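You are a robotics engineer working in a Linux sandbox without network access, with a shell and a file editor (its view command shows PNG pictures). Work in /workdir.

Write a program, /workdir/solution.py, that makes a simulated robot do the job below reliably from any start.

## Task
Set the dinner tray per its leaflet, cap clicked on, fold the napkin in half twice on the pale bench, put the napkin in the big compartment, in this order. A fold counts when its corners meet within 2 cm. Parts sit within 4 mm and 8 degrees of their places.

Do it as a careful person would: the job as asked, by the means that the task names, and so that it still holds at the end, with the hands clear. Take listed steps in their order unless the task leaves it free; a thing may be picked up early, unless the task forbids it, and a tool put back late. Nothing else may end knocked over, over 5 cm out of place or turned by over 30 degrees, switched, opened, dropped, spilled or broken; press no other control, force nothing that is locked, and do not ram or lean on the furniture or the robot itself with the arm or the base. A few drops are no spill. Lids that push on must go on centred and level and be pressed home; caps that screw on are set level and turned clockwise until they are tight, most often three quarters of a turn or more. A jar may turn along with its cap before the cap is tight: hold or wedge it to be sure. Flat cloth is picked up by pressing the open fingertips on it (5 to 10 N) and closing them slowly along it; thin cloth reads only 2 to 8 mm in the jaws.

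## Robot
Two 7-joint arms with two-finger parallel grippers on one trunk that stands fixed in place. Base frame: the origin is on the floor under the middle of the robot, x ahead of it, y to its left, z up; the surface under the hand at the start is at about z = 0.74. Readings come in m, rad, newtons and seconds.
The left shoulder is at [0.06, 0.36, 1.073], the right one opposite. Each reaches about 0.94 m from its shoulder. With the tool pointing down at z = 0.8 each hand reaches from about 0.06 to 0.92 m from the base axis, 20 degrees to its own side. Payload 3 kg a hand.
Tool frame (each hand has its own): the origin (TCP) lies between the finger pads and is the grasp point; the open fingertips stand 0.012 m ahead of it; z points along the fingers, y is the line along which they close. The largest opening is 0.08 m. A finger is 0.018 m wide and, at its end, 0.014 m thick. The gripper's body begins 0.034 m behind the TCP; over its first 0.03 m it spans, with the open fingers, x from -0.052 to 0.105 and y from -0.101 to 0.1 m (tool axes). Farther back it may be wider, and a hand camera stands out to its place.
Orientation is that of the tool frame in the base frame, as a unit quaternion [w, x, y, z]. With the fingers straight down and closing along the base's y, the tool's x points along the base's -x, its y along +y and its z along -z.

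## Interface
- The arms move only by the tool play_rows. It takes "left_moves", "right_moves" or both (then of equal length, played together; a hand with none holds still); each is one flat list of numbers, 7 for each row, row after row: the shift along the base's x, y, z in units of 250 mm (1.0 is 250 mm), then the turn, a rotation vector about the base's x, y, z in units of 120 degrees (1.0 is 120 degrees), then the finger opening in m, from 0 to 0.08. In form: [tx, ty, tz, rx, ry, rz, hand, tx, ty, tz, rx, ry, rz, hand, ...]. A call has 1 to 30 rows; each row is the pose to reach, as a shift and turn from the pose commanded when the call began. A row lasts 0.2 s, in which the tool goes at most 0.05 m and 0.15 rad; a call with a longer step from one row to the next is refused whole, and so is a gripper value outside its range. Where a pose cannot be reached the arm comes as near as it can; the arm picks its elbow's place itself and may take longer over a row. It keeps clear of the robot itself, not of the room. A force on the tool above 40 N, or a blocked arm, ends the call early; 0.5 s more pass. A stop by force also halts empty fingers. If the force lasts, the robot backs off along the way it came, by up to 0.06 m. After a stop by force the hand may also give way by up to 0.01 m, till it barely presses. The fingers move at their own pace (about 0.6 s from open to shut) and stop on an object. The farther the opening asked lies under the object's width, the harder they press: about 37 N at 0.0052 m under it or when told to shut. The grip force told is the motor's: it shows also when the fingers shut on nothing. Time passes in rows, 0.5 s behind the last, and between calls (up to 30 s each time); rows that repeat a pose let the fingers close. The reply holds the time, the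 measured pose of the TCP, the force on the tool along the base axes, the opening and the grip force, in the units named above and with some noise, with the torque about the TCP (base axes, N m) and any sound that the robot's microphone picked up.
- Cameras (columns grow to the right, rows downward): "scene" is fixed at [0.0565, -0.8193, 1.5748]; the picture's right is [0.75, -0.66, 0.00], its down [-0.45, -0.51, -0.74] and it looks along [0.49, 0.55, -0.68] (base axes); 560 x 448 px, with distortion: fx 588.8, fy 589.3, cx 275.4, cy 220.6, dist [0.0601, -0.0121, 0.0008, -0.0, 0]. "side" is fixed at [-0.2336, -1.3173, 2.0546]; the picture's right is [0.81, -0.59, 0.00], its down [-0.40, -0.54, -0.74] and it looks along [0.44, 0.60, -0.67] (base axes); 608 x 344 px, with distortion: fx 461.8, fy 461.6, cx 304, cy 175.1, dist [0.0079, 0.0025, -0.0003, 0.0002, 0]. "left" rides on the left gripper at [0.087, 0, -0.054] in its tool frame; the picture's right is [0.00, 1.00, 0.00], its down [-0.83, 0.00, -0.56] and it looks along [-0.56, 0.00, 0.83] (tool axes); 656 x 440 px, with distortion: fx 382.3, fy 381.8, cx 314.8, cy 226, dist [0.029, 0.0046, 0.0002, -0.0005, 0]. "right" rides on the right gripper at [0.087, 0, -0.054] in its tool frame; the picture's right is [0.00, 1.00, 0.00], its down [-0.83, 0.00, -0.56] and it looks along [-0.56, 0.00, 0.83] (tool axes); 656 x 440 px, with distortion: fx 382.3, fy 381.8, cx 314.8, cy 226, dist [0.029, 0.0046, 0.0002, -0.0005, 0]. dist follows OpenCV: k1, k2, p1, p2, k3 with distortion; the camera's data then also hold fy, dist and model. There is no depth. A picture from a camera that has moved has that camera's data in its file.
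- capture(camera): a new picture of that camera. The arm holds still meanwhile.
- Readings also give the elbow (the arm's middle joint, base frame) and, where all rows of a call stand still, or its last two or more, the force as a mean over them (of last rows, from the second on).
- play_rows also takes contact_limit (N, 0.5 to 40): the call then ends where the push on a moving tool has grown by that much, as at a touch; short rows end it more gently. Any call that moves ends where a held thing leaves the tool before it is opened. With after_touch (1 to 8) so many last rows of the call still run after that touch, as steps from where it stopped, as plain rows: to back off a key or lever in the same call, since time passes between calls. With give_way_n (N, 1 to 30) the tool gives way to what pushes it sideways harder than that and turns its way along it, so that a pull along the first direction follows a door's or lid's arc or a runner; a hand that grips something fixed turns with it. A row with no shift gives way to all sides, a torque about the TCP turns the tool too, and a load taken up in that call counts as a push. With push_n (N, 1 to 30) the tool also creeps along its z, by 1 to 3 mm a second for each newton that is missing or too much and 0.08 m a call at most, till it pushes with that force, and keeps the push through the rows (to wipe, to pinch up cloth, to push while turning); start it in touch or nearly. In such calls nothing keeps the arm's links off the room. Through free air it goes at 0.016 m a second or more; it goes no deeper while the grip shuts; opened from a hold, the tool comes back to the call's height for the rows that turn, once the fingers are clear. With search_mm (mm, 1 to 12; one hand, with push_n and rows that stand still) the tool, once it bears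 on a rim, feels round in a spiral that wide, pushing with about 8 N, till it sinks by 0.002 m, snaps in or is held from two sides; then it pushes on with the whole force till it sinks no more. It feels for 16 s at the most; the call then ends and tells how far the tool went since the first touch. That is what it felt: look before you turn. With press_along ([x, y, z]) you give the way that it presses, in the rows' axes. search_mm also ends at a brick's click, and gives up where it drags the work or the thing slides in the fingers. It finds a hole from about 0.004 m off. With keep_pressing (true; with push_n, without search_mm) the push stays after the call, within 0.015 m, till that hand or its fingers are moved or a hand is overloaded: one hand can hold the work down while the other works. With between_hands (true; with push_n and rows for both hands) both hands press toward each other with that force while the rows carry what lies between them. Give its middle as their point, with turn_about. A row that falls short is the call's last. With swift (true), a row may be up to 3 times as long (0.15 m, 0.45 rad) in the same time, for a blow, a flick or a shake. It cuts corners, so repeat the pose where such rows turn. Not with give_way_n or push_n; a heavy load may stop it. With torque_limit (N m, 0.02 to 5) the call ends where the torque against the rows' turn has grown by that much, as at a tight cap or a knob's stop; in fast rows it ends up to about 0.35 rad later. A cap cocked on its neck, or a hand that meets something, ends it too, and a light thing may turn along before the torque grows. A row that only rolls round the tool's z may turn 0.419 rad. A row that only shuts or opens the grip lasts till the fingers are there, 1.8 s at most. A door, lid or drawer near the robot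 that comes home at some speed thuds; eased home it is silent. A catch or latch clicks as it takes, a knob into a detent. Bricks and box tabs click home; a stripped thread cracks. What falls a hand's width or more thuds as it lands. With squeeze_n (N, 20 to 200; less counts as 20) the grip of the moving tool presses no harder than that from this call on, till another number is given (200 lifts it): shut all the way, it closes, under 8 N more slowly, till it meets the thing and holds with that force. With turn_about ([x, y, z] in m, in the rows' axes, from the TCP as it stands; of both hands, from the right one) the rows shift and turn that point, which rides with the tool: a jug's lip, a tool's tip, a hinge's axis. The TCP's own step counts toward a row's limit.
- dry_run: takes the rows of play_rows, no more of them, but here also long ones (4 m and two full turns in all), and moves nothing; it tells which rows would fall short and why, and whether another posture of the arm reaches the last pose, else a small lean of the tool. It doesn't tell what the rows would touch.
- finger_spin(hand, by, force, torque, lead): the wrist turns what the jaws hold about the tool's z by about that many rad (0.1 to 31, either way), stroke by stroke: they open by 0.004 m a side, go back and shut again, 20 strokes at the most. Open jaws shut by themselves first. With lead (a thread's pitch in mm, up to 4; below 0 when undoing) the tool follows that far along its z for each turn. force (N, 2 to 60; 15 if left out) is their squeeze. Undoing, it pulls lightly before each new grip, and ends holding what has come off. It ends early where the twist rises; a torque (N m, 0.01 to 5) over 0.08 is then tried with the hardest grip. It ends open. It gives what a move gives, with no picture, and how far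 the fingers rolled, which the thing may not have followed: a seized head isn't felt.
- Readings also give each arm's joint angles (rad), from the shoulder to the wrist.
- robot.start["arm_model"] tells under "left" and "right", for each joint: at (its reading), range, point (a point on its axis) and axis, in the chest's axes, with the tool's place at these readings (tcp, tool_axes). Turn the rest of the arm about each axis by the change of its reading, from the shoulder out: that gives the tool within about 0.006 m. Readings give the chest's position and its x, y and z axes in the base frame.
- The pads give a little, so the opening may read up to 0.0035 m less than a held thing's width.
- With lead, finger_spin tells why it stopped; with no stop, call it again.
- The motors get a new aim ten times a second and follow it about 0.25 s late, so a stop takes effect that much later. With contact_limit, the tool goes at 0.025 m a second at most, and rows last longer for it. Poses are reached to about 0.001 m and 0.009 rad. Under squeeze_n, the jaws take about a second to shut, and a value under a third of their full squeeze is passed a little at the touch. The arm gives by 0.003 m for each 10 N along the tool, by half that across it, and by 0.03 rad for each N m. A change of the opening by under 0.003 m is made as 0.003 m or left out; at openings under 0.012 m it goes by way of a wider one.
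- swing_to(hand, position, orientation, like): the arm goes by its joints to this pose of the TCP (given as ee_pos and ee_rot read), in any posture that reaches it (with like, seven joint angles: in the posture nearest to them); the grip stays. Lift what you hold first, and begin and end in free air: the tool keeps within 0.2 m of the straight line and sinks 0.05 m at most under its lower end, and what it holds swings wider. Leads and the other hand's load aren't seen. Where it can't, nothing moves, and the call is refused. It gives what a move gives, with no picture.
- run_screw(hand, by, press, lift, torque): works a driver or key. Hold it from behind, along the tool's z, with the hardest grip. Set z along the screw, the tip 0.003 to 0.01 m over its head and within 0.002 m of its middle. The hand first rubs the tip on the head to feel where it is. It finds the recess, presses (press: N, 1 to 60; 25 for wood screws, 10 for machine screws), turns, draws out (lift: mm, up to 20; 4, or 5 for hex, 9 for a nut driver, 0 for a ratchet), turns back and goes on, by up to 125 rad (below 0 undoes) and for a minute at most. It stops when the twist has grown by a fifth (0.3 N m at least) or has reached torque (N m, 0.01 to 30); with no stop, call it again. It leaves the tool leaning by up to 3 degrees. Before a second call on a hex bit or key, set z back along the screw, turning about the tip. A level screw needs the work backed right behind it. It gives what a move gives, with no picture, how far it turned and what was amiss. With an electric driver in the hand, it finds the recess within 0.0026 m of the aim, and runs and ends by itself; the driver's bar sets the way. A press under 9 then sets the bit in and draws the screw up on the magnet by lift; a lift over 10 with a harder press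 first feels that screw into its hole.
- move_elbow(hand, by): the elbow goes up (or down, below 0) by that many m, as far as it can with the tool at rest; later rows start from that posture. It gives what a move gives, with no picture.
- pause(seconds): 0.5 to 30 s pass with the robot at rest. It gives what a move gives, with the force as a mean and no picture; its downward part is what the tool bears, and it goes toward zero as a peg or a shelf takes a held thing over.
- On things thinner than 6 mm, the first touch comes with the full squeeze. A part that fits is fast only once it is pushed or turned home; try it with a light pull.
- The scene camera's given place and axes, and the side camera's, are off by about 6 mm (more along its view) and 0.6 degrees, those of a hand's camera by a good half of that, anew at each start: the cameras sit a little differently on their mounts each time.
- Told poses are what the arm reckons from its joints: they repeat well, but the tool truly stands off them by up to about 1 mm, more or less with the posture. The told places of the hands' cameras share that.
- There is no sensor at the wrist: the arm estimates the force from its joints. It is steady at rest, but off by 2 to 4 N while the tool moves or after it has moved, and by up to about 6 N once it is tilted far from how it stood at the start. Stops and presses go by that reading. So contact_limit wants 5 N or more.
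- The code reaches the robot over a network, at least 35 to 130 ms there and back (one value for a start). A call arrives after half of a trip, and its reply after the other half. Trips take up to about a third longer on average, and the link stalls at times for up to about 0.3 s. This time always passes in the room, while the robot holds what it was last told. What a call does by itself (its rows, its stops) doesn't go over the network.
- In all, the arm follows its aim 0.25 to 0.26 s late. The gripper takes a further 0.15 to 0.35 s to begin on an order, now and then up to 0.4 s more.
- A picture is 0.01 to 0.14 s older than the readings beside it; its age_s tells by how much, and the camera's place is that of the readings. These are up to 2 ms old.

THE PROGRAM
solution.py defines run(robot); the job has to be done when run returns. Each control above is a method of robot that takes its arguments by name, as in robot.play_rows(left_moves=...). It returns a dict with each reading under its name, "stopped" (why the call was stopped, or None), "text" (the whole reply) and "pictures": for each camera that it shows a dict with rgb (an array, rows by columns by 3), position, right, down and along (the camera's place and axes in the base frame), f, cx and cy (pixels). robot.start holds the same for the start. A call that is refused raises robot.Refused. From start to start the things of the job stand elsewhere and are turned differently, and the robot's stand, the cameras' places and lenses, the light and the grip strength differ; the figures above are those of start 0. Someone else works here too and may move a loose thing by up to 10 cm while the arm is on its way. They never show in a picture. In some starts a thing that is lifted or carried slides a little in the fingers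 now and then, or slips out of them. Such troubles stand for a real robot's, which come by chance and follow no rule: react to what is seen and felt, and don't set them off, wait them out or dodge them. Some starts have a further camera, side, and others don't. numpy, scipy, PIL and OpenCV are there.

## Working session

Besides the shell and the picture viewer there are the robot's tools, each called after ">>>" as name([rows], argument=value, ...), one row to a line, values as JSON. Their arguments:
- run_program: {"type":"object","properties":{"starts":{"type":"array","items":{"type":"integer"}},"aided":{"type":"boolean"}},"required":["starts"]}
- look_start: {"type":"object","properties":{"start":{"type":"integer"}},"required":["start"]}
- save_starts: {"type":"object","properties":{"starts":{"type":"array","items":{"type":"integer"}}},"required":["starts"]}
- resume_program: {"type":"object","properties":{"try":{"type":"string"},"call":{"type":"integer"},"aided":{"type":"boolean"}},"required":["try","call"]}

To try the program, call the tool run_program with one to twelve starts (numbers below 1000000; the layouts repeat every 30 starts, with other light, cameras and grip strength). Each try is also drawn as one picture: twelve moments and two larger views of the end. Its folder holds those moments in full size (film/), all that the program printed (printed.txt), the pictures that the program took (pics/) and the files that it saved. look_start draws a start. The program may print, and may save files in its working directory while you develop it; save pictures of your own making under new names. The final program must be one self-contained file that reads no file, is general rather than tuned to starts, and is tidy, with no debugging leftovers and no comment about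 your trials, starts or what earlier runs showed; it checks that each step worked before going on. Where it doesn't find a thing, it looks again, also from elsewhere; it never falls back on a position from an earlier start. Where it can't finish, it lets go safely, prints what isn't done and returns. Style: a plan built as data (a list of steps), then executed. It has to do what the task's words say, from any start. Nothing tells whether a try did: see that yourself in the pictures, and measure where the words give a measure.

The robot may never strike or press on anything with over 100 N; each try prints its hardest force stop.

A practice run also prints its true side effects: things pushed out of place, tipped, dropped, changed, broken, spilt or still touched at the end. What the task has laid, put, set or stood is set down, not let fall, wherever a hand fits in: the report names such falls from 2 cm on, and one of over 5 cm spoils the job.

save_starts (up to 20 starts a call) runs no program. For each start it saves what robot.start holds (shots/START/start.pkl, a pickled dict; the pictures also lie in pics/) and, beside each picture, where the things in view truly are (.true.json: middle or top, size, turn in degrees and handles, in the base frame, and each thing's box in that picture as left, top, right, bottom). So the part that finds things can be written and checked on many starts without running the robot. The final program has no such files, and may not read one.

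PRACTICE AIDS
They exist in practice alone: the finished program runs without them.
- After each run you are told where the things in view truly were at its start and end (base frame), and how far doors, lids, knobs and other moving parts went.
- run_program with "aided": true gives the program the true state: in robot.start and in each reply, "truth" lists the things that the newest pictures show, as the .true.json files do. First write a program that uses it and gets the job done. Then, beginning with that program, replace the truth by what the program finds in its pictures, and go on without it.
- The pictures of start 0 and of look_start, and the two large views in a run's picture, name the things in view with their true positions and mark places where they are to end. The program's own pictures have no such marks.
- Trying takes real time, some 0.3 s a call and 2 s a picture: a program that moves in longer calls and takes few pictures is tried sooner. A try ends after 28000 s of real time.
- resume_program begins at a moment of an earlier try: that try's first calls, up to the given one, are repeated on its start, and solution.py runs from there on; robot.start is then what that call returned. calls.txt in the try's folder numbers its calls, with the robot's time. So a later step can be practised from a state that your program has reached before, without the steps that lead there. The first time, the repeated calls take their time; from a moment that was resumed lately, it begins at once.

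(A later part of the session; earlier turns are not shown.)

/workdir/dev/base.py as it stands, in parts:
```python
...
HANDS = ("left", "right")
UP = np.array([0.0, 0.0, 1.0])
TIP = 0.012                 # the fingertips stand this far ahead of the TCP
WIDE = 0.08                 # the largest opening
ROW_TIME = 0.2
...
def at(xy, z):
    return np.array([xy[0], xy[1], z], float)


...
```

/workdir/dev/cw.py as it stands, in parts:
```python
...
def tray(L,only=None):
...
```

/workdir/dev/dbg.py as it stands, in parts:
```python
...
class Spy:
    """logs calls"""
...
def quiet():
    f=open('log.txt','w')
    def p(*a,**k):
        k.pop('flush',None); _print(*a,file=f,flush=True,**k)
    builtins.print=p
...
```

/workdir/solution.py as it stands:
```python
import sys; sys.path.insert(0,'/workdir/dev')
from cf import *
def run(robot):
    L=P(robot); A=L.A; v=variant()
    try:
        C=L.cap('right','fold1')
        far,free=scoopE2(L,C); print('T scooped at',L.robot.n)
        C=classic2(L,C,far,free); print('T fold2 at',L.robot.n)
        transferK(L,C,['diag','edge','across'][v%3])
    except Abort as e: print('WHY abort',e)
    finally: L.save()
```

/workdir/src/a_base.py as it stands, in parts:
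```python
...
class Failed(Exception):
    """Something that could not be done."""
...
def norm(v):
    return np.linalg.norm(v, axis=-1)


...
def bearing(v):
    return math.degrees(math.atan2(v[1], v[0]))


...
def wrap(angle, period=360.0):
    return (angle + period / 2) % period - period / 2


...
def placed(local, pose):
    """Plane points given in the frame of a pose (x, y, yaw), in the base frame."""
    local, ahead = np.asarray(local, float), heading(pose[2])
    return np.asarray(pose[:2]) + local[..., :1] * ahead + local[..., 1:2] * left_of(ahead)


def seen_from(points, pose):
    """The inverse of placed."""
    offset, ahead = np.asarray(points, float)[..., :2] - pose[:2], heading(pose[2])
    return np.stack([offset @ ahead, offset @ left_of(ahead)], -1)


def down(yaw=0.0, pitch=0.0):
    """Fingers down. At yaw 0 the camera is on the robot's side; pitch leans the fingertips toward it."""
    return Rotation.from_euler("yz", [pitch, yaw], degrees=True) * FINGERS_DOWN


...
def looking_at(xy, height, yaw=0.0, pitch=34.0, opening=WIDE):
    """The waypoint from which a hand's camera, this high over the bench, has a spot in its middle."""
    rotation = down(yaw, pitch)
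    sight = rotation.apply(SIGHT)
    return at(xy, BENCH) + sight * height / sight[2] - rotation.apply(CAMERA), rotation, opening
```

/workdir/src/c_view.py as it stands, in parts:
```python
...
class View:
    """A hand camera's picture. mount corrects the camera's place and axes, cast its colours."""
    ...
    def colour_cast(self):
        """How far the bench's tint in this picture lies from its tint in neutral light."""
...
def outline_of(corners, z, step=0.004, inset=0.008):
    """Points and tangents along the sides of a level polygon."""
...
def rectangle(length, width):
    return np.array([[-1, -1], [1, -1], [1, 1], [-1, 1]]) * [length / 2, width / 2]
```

```bash
cd /workdir && cat > src/b_arms.py <<'E'
# ---------------------------------------------------------------- arms

SHOULDER = {"left": np.array([0.06, 0.36]), "right": np.array([0.06, -0.36])}
WRIST_MIDDLE = {"left": -45.0, "right": 45.0}   # the middle of the yaw's range, from the arm's bearing
WRIST_SWING = 150.0
SAFE_HEIGHT = 0.89                              # the TCP passes over all that lies on the bench


def free_yaw(hand, xy, yaw):
    """The yaw as the wrist counts it at this spot, and how far it lies from the end of its range."""
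    middle = bearing(xy[:2] - SHOULDER[hand]) + WRIST_MIDDLE[hand]
    return middle + wrap(yaw - middle), WRIST_SWING - abs(wrap(yaw - middle))


class Arms:
    """Moves the hands through waypoints (position, rotation, opening); None keeps the last value."""

    def __init__(self, robot):
        self.robot = robot
        self.state = robot.start
        self.grip = {hand: min(WIDE, robot.start[hand + "_opening"]) for hand in HANDS}

    def pos(self, hand):
        return np.array(self.state[hand + "_ee_pos"], float)

    def rot(self, hand):
        w, x, y, z = self.state[hand + "_ee_rot"]
        return Rotation.from_quat([x, y, z, w])

    def tips(self, hand):
        return self.pos(hand) + self.rot(hand).apply([0, 0, TIP])

    def yaw(self, hand):
        return free_yaw(hand, self.pos(hand), bearing(self.rot(hand).apply([0, 1, 0])) - 90)[0]

    def opening(self, hand):
        return self.state[hand + "_opening"]

    def call(self, name, **arguments):
        reply = getattr(self.robot, name)(**arguments)
        if "left_ee_pos" in reply:
            self.state = reply
        return reply

    def _rows(self, paths, speed, turn_speed):
        """Cuts the legs between waypoints into rows, the same number for both hands."""
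        last = {hand: (self.pos(hand), self.rot(hand), self.grip[hand]) for hand in paths}
        rows = {hand: [] for hand in paths}
        for leg in zip(*paths.values()):
            goals, count = {}, 1
            for hand, waypoint in zip(paths, leg):
                given = tuple(waypoint) + (None,) * (3 - len(waypoint))
                p, r, g = (old if new is None else new for old, new in zip(last[hand], given))
                goals[hand] = (np.asarray(p, float), r, g)
                count = max(count, math.ceil(norm(p - last[hand][0]) / (speed * ROW_TIME)),
                            math.ceil((r * last[hand][1].inv()).magnitude() / (turn_speed * ROW_TIME)))
            for hand, (p, r, g) in goals.items():
                p0, r0, _ = last[hand]
                turn = (r * r0.inv()).as_rotvec()
                rows[hand] += [(p0 + (p - p0) * k / count, Rotation.from_rotvec(turn * k / count) * r0, g)
                               for k in range(1, count + 1)]
            last = goals
        return rows

    def _moves(self, rows):
        moves = {}
        for hand, own in rows.items():
            p0, r0 = self.pos(hand), self.rot(hand)
            moves[hand + "_moves"] = [float(v) for p, r, g in own for v in (
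                *((p - p0) / 0.25), *((r * r0.inv()).as_rotvec() / math.radians(120)), np.clip(g, 0, WIDE))]
        return moves

    def follow(self, paths, speed=0.2, turn_speed=0.7, **options):
        """Plays {hand: waypoints}; gives why it was stopped, or None."""
        rows = self._rows(paths, speed, turn_speed)
        total = len(next(iter(rows.values())))
        size = math.ceil(total / math.ceil(total / 30))
        for first in range(0, total, size):
            part = {hand: own[first:first + size] for hand, own in rows.items()}
            reply = self.call("play_rows", **self._moves(part), **options)
            self.grip.update({hand: own[-1][2] for hand, own in part.items()})
            if reply["stopped"]:
                return reply["stopped"]
            for hand, own in part.items():
                p, r, _ = own[-1]
                if "push_n" not in options and (norm(self.pos(hand) - p) > 0.015
                                                or (self.rot(hand) * r.inv()).magnitude() > 0.08):
                    return f"the {hand} arm fell short"
        return None

    def move(self, hand, *waypoints, **options):
        return self.follow({hand: list(waypoints)}, **options)

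    def go(self, *poses, **options):
        """Plays a list of {hand: waypoint}, which has to run through."""
        stopped = self.follow({hand: [pose[hand] for pose in poses] for hand in poses[0]}, **options)
        if stopped:
            raise Failed(stopped)

    def rise(self, hand, by, opening=None):
        return self.move(hand, (self.pos(hand) + by * UP, None, opening), speed=0.12)

    def travel(self, **goals):
        """Takes empty hands up, over and down to their waypoints, turning each wrist the way it can."""
        legs = [{}, {}, {}, {}]
        for hand, (position, rotation, opening) in goals.items():
            here = self.pos(hand)
            first, last = (at(p, max(p[2], SAFE_HEIGHT)) for p in (here, position))
            turn = free_yaw(hand, position, bearing(rotation.apply([0, 1, 0])) - 90)[0] - self.yaw(hand)
            halfway = Rotation.from_euler("z", -turn / 2, degrees=True) * rotation
            for leg, waypoint in zip(legs, [(first,), ((first + last) / 2, halfway, opening), (last, rotation),
                                            (position,)]):
                leg[hand] = waypoint
        self.go(*legs, speed=0.24)


E
cat > src/f_job.py <<'E'
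# ---------------------------------------------------------------- what is known of the scene

class Job:
    def __init__(self, robot):
        self.arms = Arms(robot)
        self.mount = {hand: np.zeros(6) for hand in HANDS}
        self.cast = {}
        self.tray = None        # the dinner tray's and the prep tray's (x, y, yaw)
        self.prep = None
        self.parts = {}         # where each round part's foot was last seen
        self.sticks = []        # the chopsticks last seen, as (x, y, yaw, underside)

    def look(self, hand, waypoint=None):
        if waypoint is not None:
            self.arms.travel(**{hand: waypoint})
        picture = self.arms.call("capture", camera=hand)["pictures"][hand]
        if hand not in self.cast:
            self.cast[hand] = View(picture).colour_cast()
        return View(picture, self.mount[hand], self.cast[hand])

    def posts(self, without=None):
        """All that stands in a hand's way, as rows of x, y, radius and top."""
        rows = [[*foot[:2], part.radius, foot[2] + part.height] for part, foot in self.parts.items() if part != without]
        for pose, size, top in ((self.tray, TRAY_SIZE, TRAY_TOP), (self.prep, PREP_SIZE, PREP_TOP)):
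            rim = placed(outline_of(rectangle(*size - 0.006), 0, 0.008, 0)[0], pose)
            rows += [[x, y, 0.003, top] for x, y in rim]
        for stick in self.sticks:
            if stick is not without:
                along = np.linspace([-STICK_LENGTH / 2, 0], [STICK_LENGTH / 2, 0], 25)
                rows += [[x, y, STICK_WIDTH / 2, stick[3] + STICK_WIDTH] for x, y in placed(along, stick)]
        return np.array(rows)


def hand_boxes(opening):
    """The hand as boxes: from and to along its camera's side, half the width, and the underside over the TCP."""
    return [(-0.010, 0.010, opening / 2 + 0.015, -TIP), (-0.014, 0.014, opening / 2 + 0.024, 0.012),
            (-0.032, 0.032, 0.101, 0.034), (0.0, 0.107, 0.024, 0.034)]


def gaps(xy, yaw, boxes, posts):
    """For each box and post, the level gap between them and the TCP height at which the box passes over."""
    local = seen_from(posts, (xy[0], xy[1], yaw + 180))
    near, far, half, underside = np.array(boxes).T[:, :, None]
    along = np.maximum(np.maximum(near - local[:, 0], local[:, 0] - far), 0)
    across = np.maximum(np.abs(local[:, 1]) - half, 0)
    return np.hypot(along, across) - posts[:, 2], posts[:, 3] - underside


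def room_at(position, yaw, opening, posts):
    gap, passing = gaps(position, yaw, hand_boxes(opening), posts)
    return np.min(gap[passing > position[2] - 0.002], initial=0.012)


def best_yaw(position, opening, posts, liked):
    """The right hand's yaw that leaves the most room round a grasp."""
    yaws = [yaw for yaw in range(-60, 165, 5) if free_yaw("right", position, yaw)[1] > 10]
    return max(yaws, key=lambda yaw: room_at(position, yaw, opening, posts) - 2e-5 * abs(yaw - liked))


def carry_path(start, goal, yaws, load, posts, lanes):
    """Waypoints that keep a load (a box like the hand's) just over all on its way, by the lowest lane."""
    best = None
    for lane in lanes:
        corners = np.array([start[:2], [lane, start[1]], [lane, goal[1]], goal[:2]])
        way = np.r_[0, np.cumsum(norm(np.diff(corners, axis=0)) + 1e-6)]
        along = np.linspace(0, way[-1], math.ceil(way[-1] / 0.02) + 1)
        track = np.stack([np.interp(along, way, column) for column in corners.T], 1)
        turns = np.interp(along, way[1] + (way[2] - way[1]) * np.array([0.3, 0.7]), yaws)
        heights = []
        for xy, yaw in zip(track, turns):
            gap, passing = gaps(xy, yaw, hand_boxes(2 * load[2]) + [load], posts)
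            heights.append(np.max(passing[gap < 0.012], initial=TRAY_TOP - load[3]) + 0.010)
        heights[0], heights[-1] = max(heights[0], start[2]), max(heights[-1], goal[2])
        heights = ndimage.maximum_filter1d(heights, 3)
        heights = np.max(heights - 0.7 * np.abs(along[:, None] - along), 1)
        cost = np.sum(heights - BENCH) * along[1]
        if best is None or cost < best[0]:
            best = cost, [(at(xy, z), down(yaw)) for xy, z, yaw in zip(track, heights, turns)]
    return best[1]


E
cat > src/d_things.py <<'E'
# ---------------------------------------------------------------- the trays and the parts

TRAY_SIZE, TRAY_TOP, TRAY_FLOOR = np.array([0.338, 0.248]), 0.757, 0.745
PREP_SIZE, PREP_TOP, PREP_FLOOR = np.array([0.240, 0.250]), 0.756, 0.744
CUP_WELL, DISH_WELL, FLASK_WELL = (-0.093, 0.075), (-0.093, 0.0), (-0.093, -0.075)     # in the tray's frame
COMPARTMENT = (0.055, 0.0)
STICK_LENGTH, STICK_WIDTH = 0.21, 0.007
STICK_ON_RESTS, STICK_IN_SLOT = 0.756, 0.7535       # heights of a chopstick's underside

# grip: height of the TCP over the foot; width: what the jaws then read; opening: to come down round it
Part = namedtuple("Part", "name radius height grip width opening")
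CUP = Part("tea cup", 0.028, 0.072, 0.055, 0.0546, 0.080)
DISH = Part("dipping dish", 0.029, 0.027, 0.0245, 0.0555, 0.078)
LID = Part("tea cup lid", 0.029, 0.029, 0.030, 0.0147, 0.040)
FLASK = Part("vinegar flask", 0.019, 0.070, 0.043, 0.0378, 0.062)
CAP = Part("flask cap", 0.015, 0.020, 0.015, 0.0288, 0.052)
PARTS = (CUP, DISH, LID, FLASK, CAP)


E
cat > tools/build.sh <<'E'
#!/bin/bash
# build.sh [dev harness file]: concatenates src into solution.py
cd /workdir; cat src/[a-z]_*.py > solution.py
[ -n "$1" ] && cat dev/harness.py "$@" >> solution.py
python3 -m pyflakes solution.py 2>/dev/null; python3 -c "import ast;ast.parse(open('solution.py').read())"
E
chmod +x tools/build.sh
cat > dev/harness.py <<'E'

# ================= dev harness
import sys,pickle,time,os,traceback
sys.path.insert(0,'/workdir/dev')
from dbg import Spy, quiet, start_no
REC=[]; SPY=[None]
def truth(name):
    return [t for t in SPY[0].truth or [] if t['name']==name]
_look=Job.look
def _rec_look(self,hand,waypoint=None,tag=None):
    v=_look(self,hand,waypoint); r=SPY[0]; f=sys._getframe(1)
    tag=tag or f.f_code.co_name
    pic=dict(r.pic['pictures'][hand]); pic['rgb']=cv2.imencode('.png',np.asarray(pic['rgb']))[1]
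    REC.append((tag,hand,pic,r.pic.get('truth'),dict({k:v for k,v in r.last.items() if k.startswith(('left','right'))},call=r.n,mount=self.mount[hand],cast=self.cast[hand])))
    print('LOOK',len(REC)-1,tag,hand)
    v.truth=r.pic.get('truth'); v.index=len(REC)-1
    return v
Job.look=_rec_look
def harness(body):
    def run(robot):
        quiet(); SPY[0]=Spy(robot)
        try: body(SPY[0])
        except Exception: print(traceback.format_exc())
        finally: pickle.dump(REC,open('rec.pkl','wb'))
    return run
E
cat > dev/t1.py <<'E'
def body(robot):
    job=Job(robot); A=job.arms; h='right'
    A.travel(left=(np.array([0.45,0.45,1.08]),down(0),WIDE))
    v=job.look(h,looking_at((0.55,-0.47),0.45),tag='survey_tray')
    t=truth('dinner tray')[0]; job.tray=np.r_[t['centre'][:2],t['yaw']+90]
    for yaw,z in ((-90,0.93),(0,0.93),(90,0.93),(175,0.93),(175,0.86),(90,0.86),(0,0.86),(-90,0.86)):
        A.move(h,(at(placed((-0.075,0),job.tray),z),down(yaw)),turn_speed=0.72); job.look(h,tag='cal')
    job.look(h,looking_at((0.60,-0.15),0.42,0,20),tag='survey_mid')
    def note(v):
        for p in PARTS:
            for t in v.truth:
                if t['name']==p.name:
                    job.parts[p]=at(t['centre'],t['foot_top_z'][0])
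                    if t['tilt']>3: print('T tilted',t)
        job.sticks=[np.r_[t['centre'][:2],t['yaw']+180,t['foot_top_z'][0]] for t in v.truth if 'walnut' in t['name']] or job.sticks
        for t in truth('grey prep tray'): job.prep=np.r_[t['centre'][:2],t['yaw']+90]
        for t in truth('dinner tray'): job.tray=np.r_[t['centre'][:2],t['yaw']+90]
    def rel(v,name,tag):
        ts=[t for t in v.truth if t['name']==name]
        if not ts: print('T',tag,name,'unseen'); return
        t=min(ts,key=lambda t:norm(np.array(t['centre'])-A.pos(h)))
        print('T',tag,name,(A.rot(h).inv().apply(np.array(t['centre'])-A.pos(h))*1000).round(),'tilt',t['tilt'],'yaw',t['yaw'],t['centre'],A.opening(h))
    note(job.look(h,looking_at((0.47,0.08),0.36,30,25),tag='survey_parts'))
    for part,well,seat,yaw2 in ((CUP,CUP_WELL,.745,90),(DISH,DISH_WELL,.745,90),(LID,CUP_WELL,.811,0),(FLASK,FLASK_WELL,.745,90),(CAP,FLASK_WELL,.806,90)):
        for attempt in range(3):
            xy=job.parts[part][:2]
            if attempt or part is not CUP: note(job.look(h,looking_at(xy,0.30,30 if xy[1]>-.2 else 0,25),tag='parts'))
            for k in range(3):
                foot=job.parts[part]; g=foot+part.grip*UP; yaw=best_yaw(g,part.opening,job.posts(part),yaw2)
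                print('T yaw',part.name,yaw,room_at(g,yaw,part.opening,job.posts(part)))
                top=max(job.posts()[norm(job.posts()[:,:2]-g[:2])<0.12,3].max()-0.02,foot[2]+part.height+0.04)
                note(job.look(h,(at(g,top),down(yaw),part.opening),tag='hover '+part.name))
                if norm(job.parts[part]-foot)<0.003: break
                print('T MOVED',part.name,foot,job.parts[part])
            why=A.move(h,(g,),speed=0.025,contact_limit=6)
            v=job.look(h,tag='around '+part.name); rel(v,part.name,'around'); note(v)
            if why or norm(job.parts[part]-foot)>0.004: print('T MOVED late',why); A.rise(h,0.06); continue
            A.move(h,(None,None,0),(None,None,0),squeeze_n=40)
            goal=at(placed(well,job.tray),seat+part.grip)
            path=carry_path(g,goal+0.02*UP,(yaw,yaw2),(-part.radius,part.radius,part.radius,-part.grip),job.posts(part),(0.5,0.53,0.56))
            print('T path',[(p*1000).round().astype(int).tolist() for p,_ in path[::4]])
            why=A.move(h,(path[0][0],),speed=0.06); rel(job.look(h,tag='lifted '+part.name),part.name,'lifted')
            why=why or A.move(h,*path[1:],speed=0.125)
            v=job.look(h,tag='preplace '+part.name); rel(v,part.name,'preplace')
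            if why:
                print('T LOST',part.name,why,A.pos(h)); A.rise(h,0.08,WIDE); job.parts[part]=A.pos(h)
                v=job.look(h,looking_at(A.pos(h),0.3,0,25),tag='lost'); rel(v,part.name,'lost'); note(v); continue
            A.move(h,(goal+0.02*UP,),speed=0.1)
            why=A.move(h,(goal-0.004*UP,),speed=0.025,contact_limit=6); print('T touch',why and why[:30],(A.pos(h)-goal)*1000)
            if part is CAP: r=A.move(h,*[(None,)]*8,push_n=25); print('T cap',(A.pos(h)-goal)*1000,'snap' in A.state['text'])
            A.move(h,(None,None,A.opening(h)+0.014)); A.rise(h,part.height-part.grip+0.04+(0.02 if part is DISH else 0))
            v=job.look(h,tag='placed '+part.name); rel(v,part.name,'placed'); note(v)
            if norm(job.parts[part][:2]-goal[:2])<0.004: break
    for x in (-0.142,-0.154):
        for attempt in range(3):
            note(job.look(h,looking_at(placed((-0.07,0),job.prep),0.30,0,25),tag='sticks'))
            loose=[s for s in job.sticks if s[1]>job.tray[1]+0.13]
            if not loose: break
            s=max(loose,key=lambda s:s[0]); g=at(s,s[3]+0.0135); yaw=s[2]%360
            v=job.look(h,(g+0.07*UP,down(yaw),0.022),tag='hover stick'); rel(v,'walnut chopstick','hover')
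            why=A.move(h,(g+0.03*UP,)) or A.move(h,(g,),speed=0.025,contact_limit=6)
            rel(job.look(h,tag='around stick'),'walnut chopstick','around')
            if why: A.rise(h,0.06); continue
            A.move(h,(None,None,0),(None,None,0),squeeze_n=40)
            if A.opening(h)<0.003: print('T missed'); A.rise(h,0.06,0.022); continue
            goal=at(placed((x,0),job.tray),STICK_IN_SLOT+0.0135+(0.0065 if x<-0.15 else 0.003)); job.sticks=[t for t in job.sticks if t is not s]
            path=carry_path(g,goal+0.02*UP,(yaw,90+job.tray[2]),(-0.105,0.105,0.004,-0.0135),job.posts(),(goal[0]-0.015,goal[0]))
            print('T path',[(p*1000).round().astype(int).tolist() for p,_ in path[::4]])
            why=A.move(h,(path[0][0],),speed=0.06); rel(job.look(h,tag='lifted stick'),'walnut chopstick','lifted')
            why=why or A.move(h,*path[1:],speed=0.125) or A.move(h,(goal+0.02*UP,),speed=0.08)
            rel(job.look(h,tag='preplace stick'),'walnut chopstick','preplace')
            if why: print('T LOST stick',why,A.pos(h)); A.rise(h,0.08,WIDE); job.look(h,looking_at(A.pos(h),0.3,0,25),tag='lost'); continue
            why=A.move(h,(goal,),speed=0.025,contact_limit=6); print('T touch',why and why[:30],(A.pos(h)-goal)*1000)
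            A.move(h,(None,None,0.0125)); A.rise(h,0.09)
            rel(job.look(h,tag='placed stick'),'walnut chopstick','placed')
            break
    A.move(h,(None,None,WIDE),squeeze_n=200)
    v=job.look(h,looking_at(placed((-0.11,0),job.tray),0.3,0,30),tag='end')
    print('T end',[(t['name'][-5:],t['centre'],t['tilt']) for t in v.truth if t['name'] in [p.name for p in PARTS]+['walnut chopstick','dinner tray']])
run=harness(body)
E
tools/build.sh dev/t1.py
```

```text
(no output)
```

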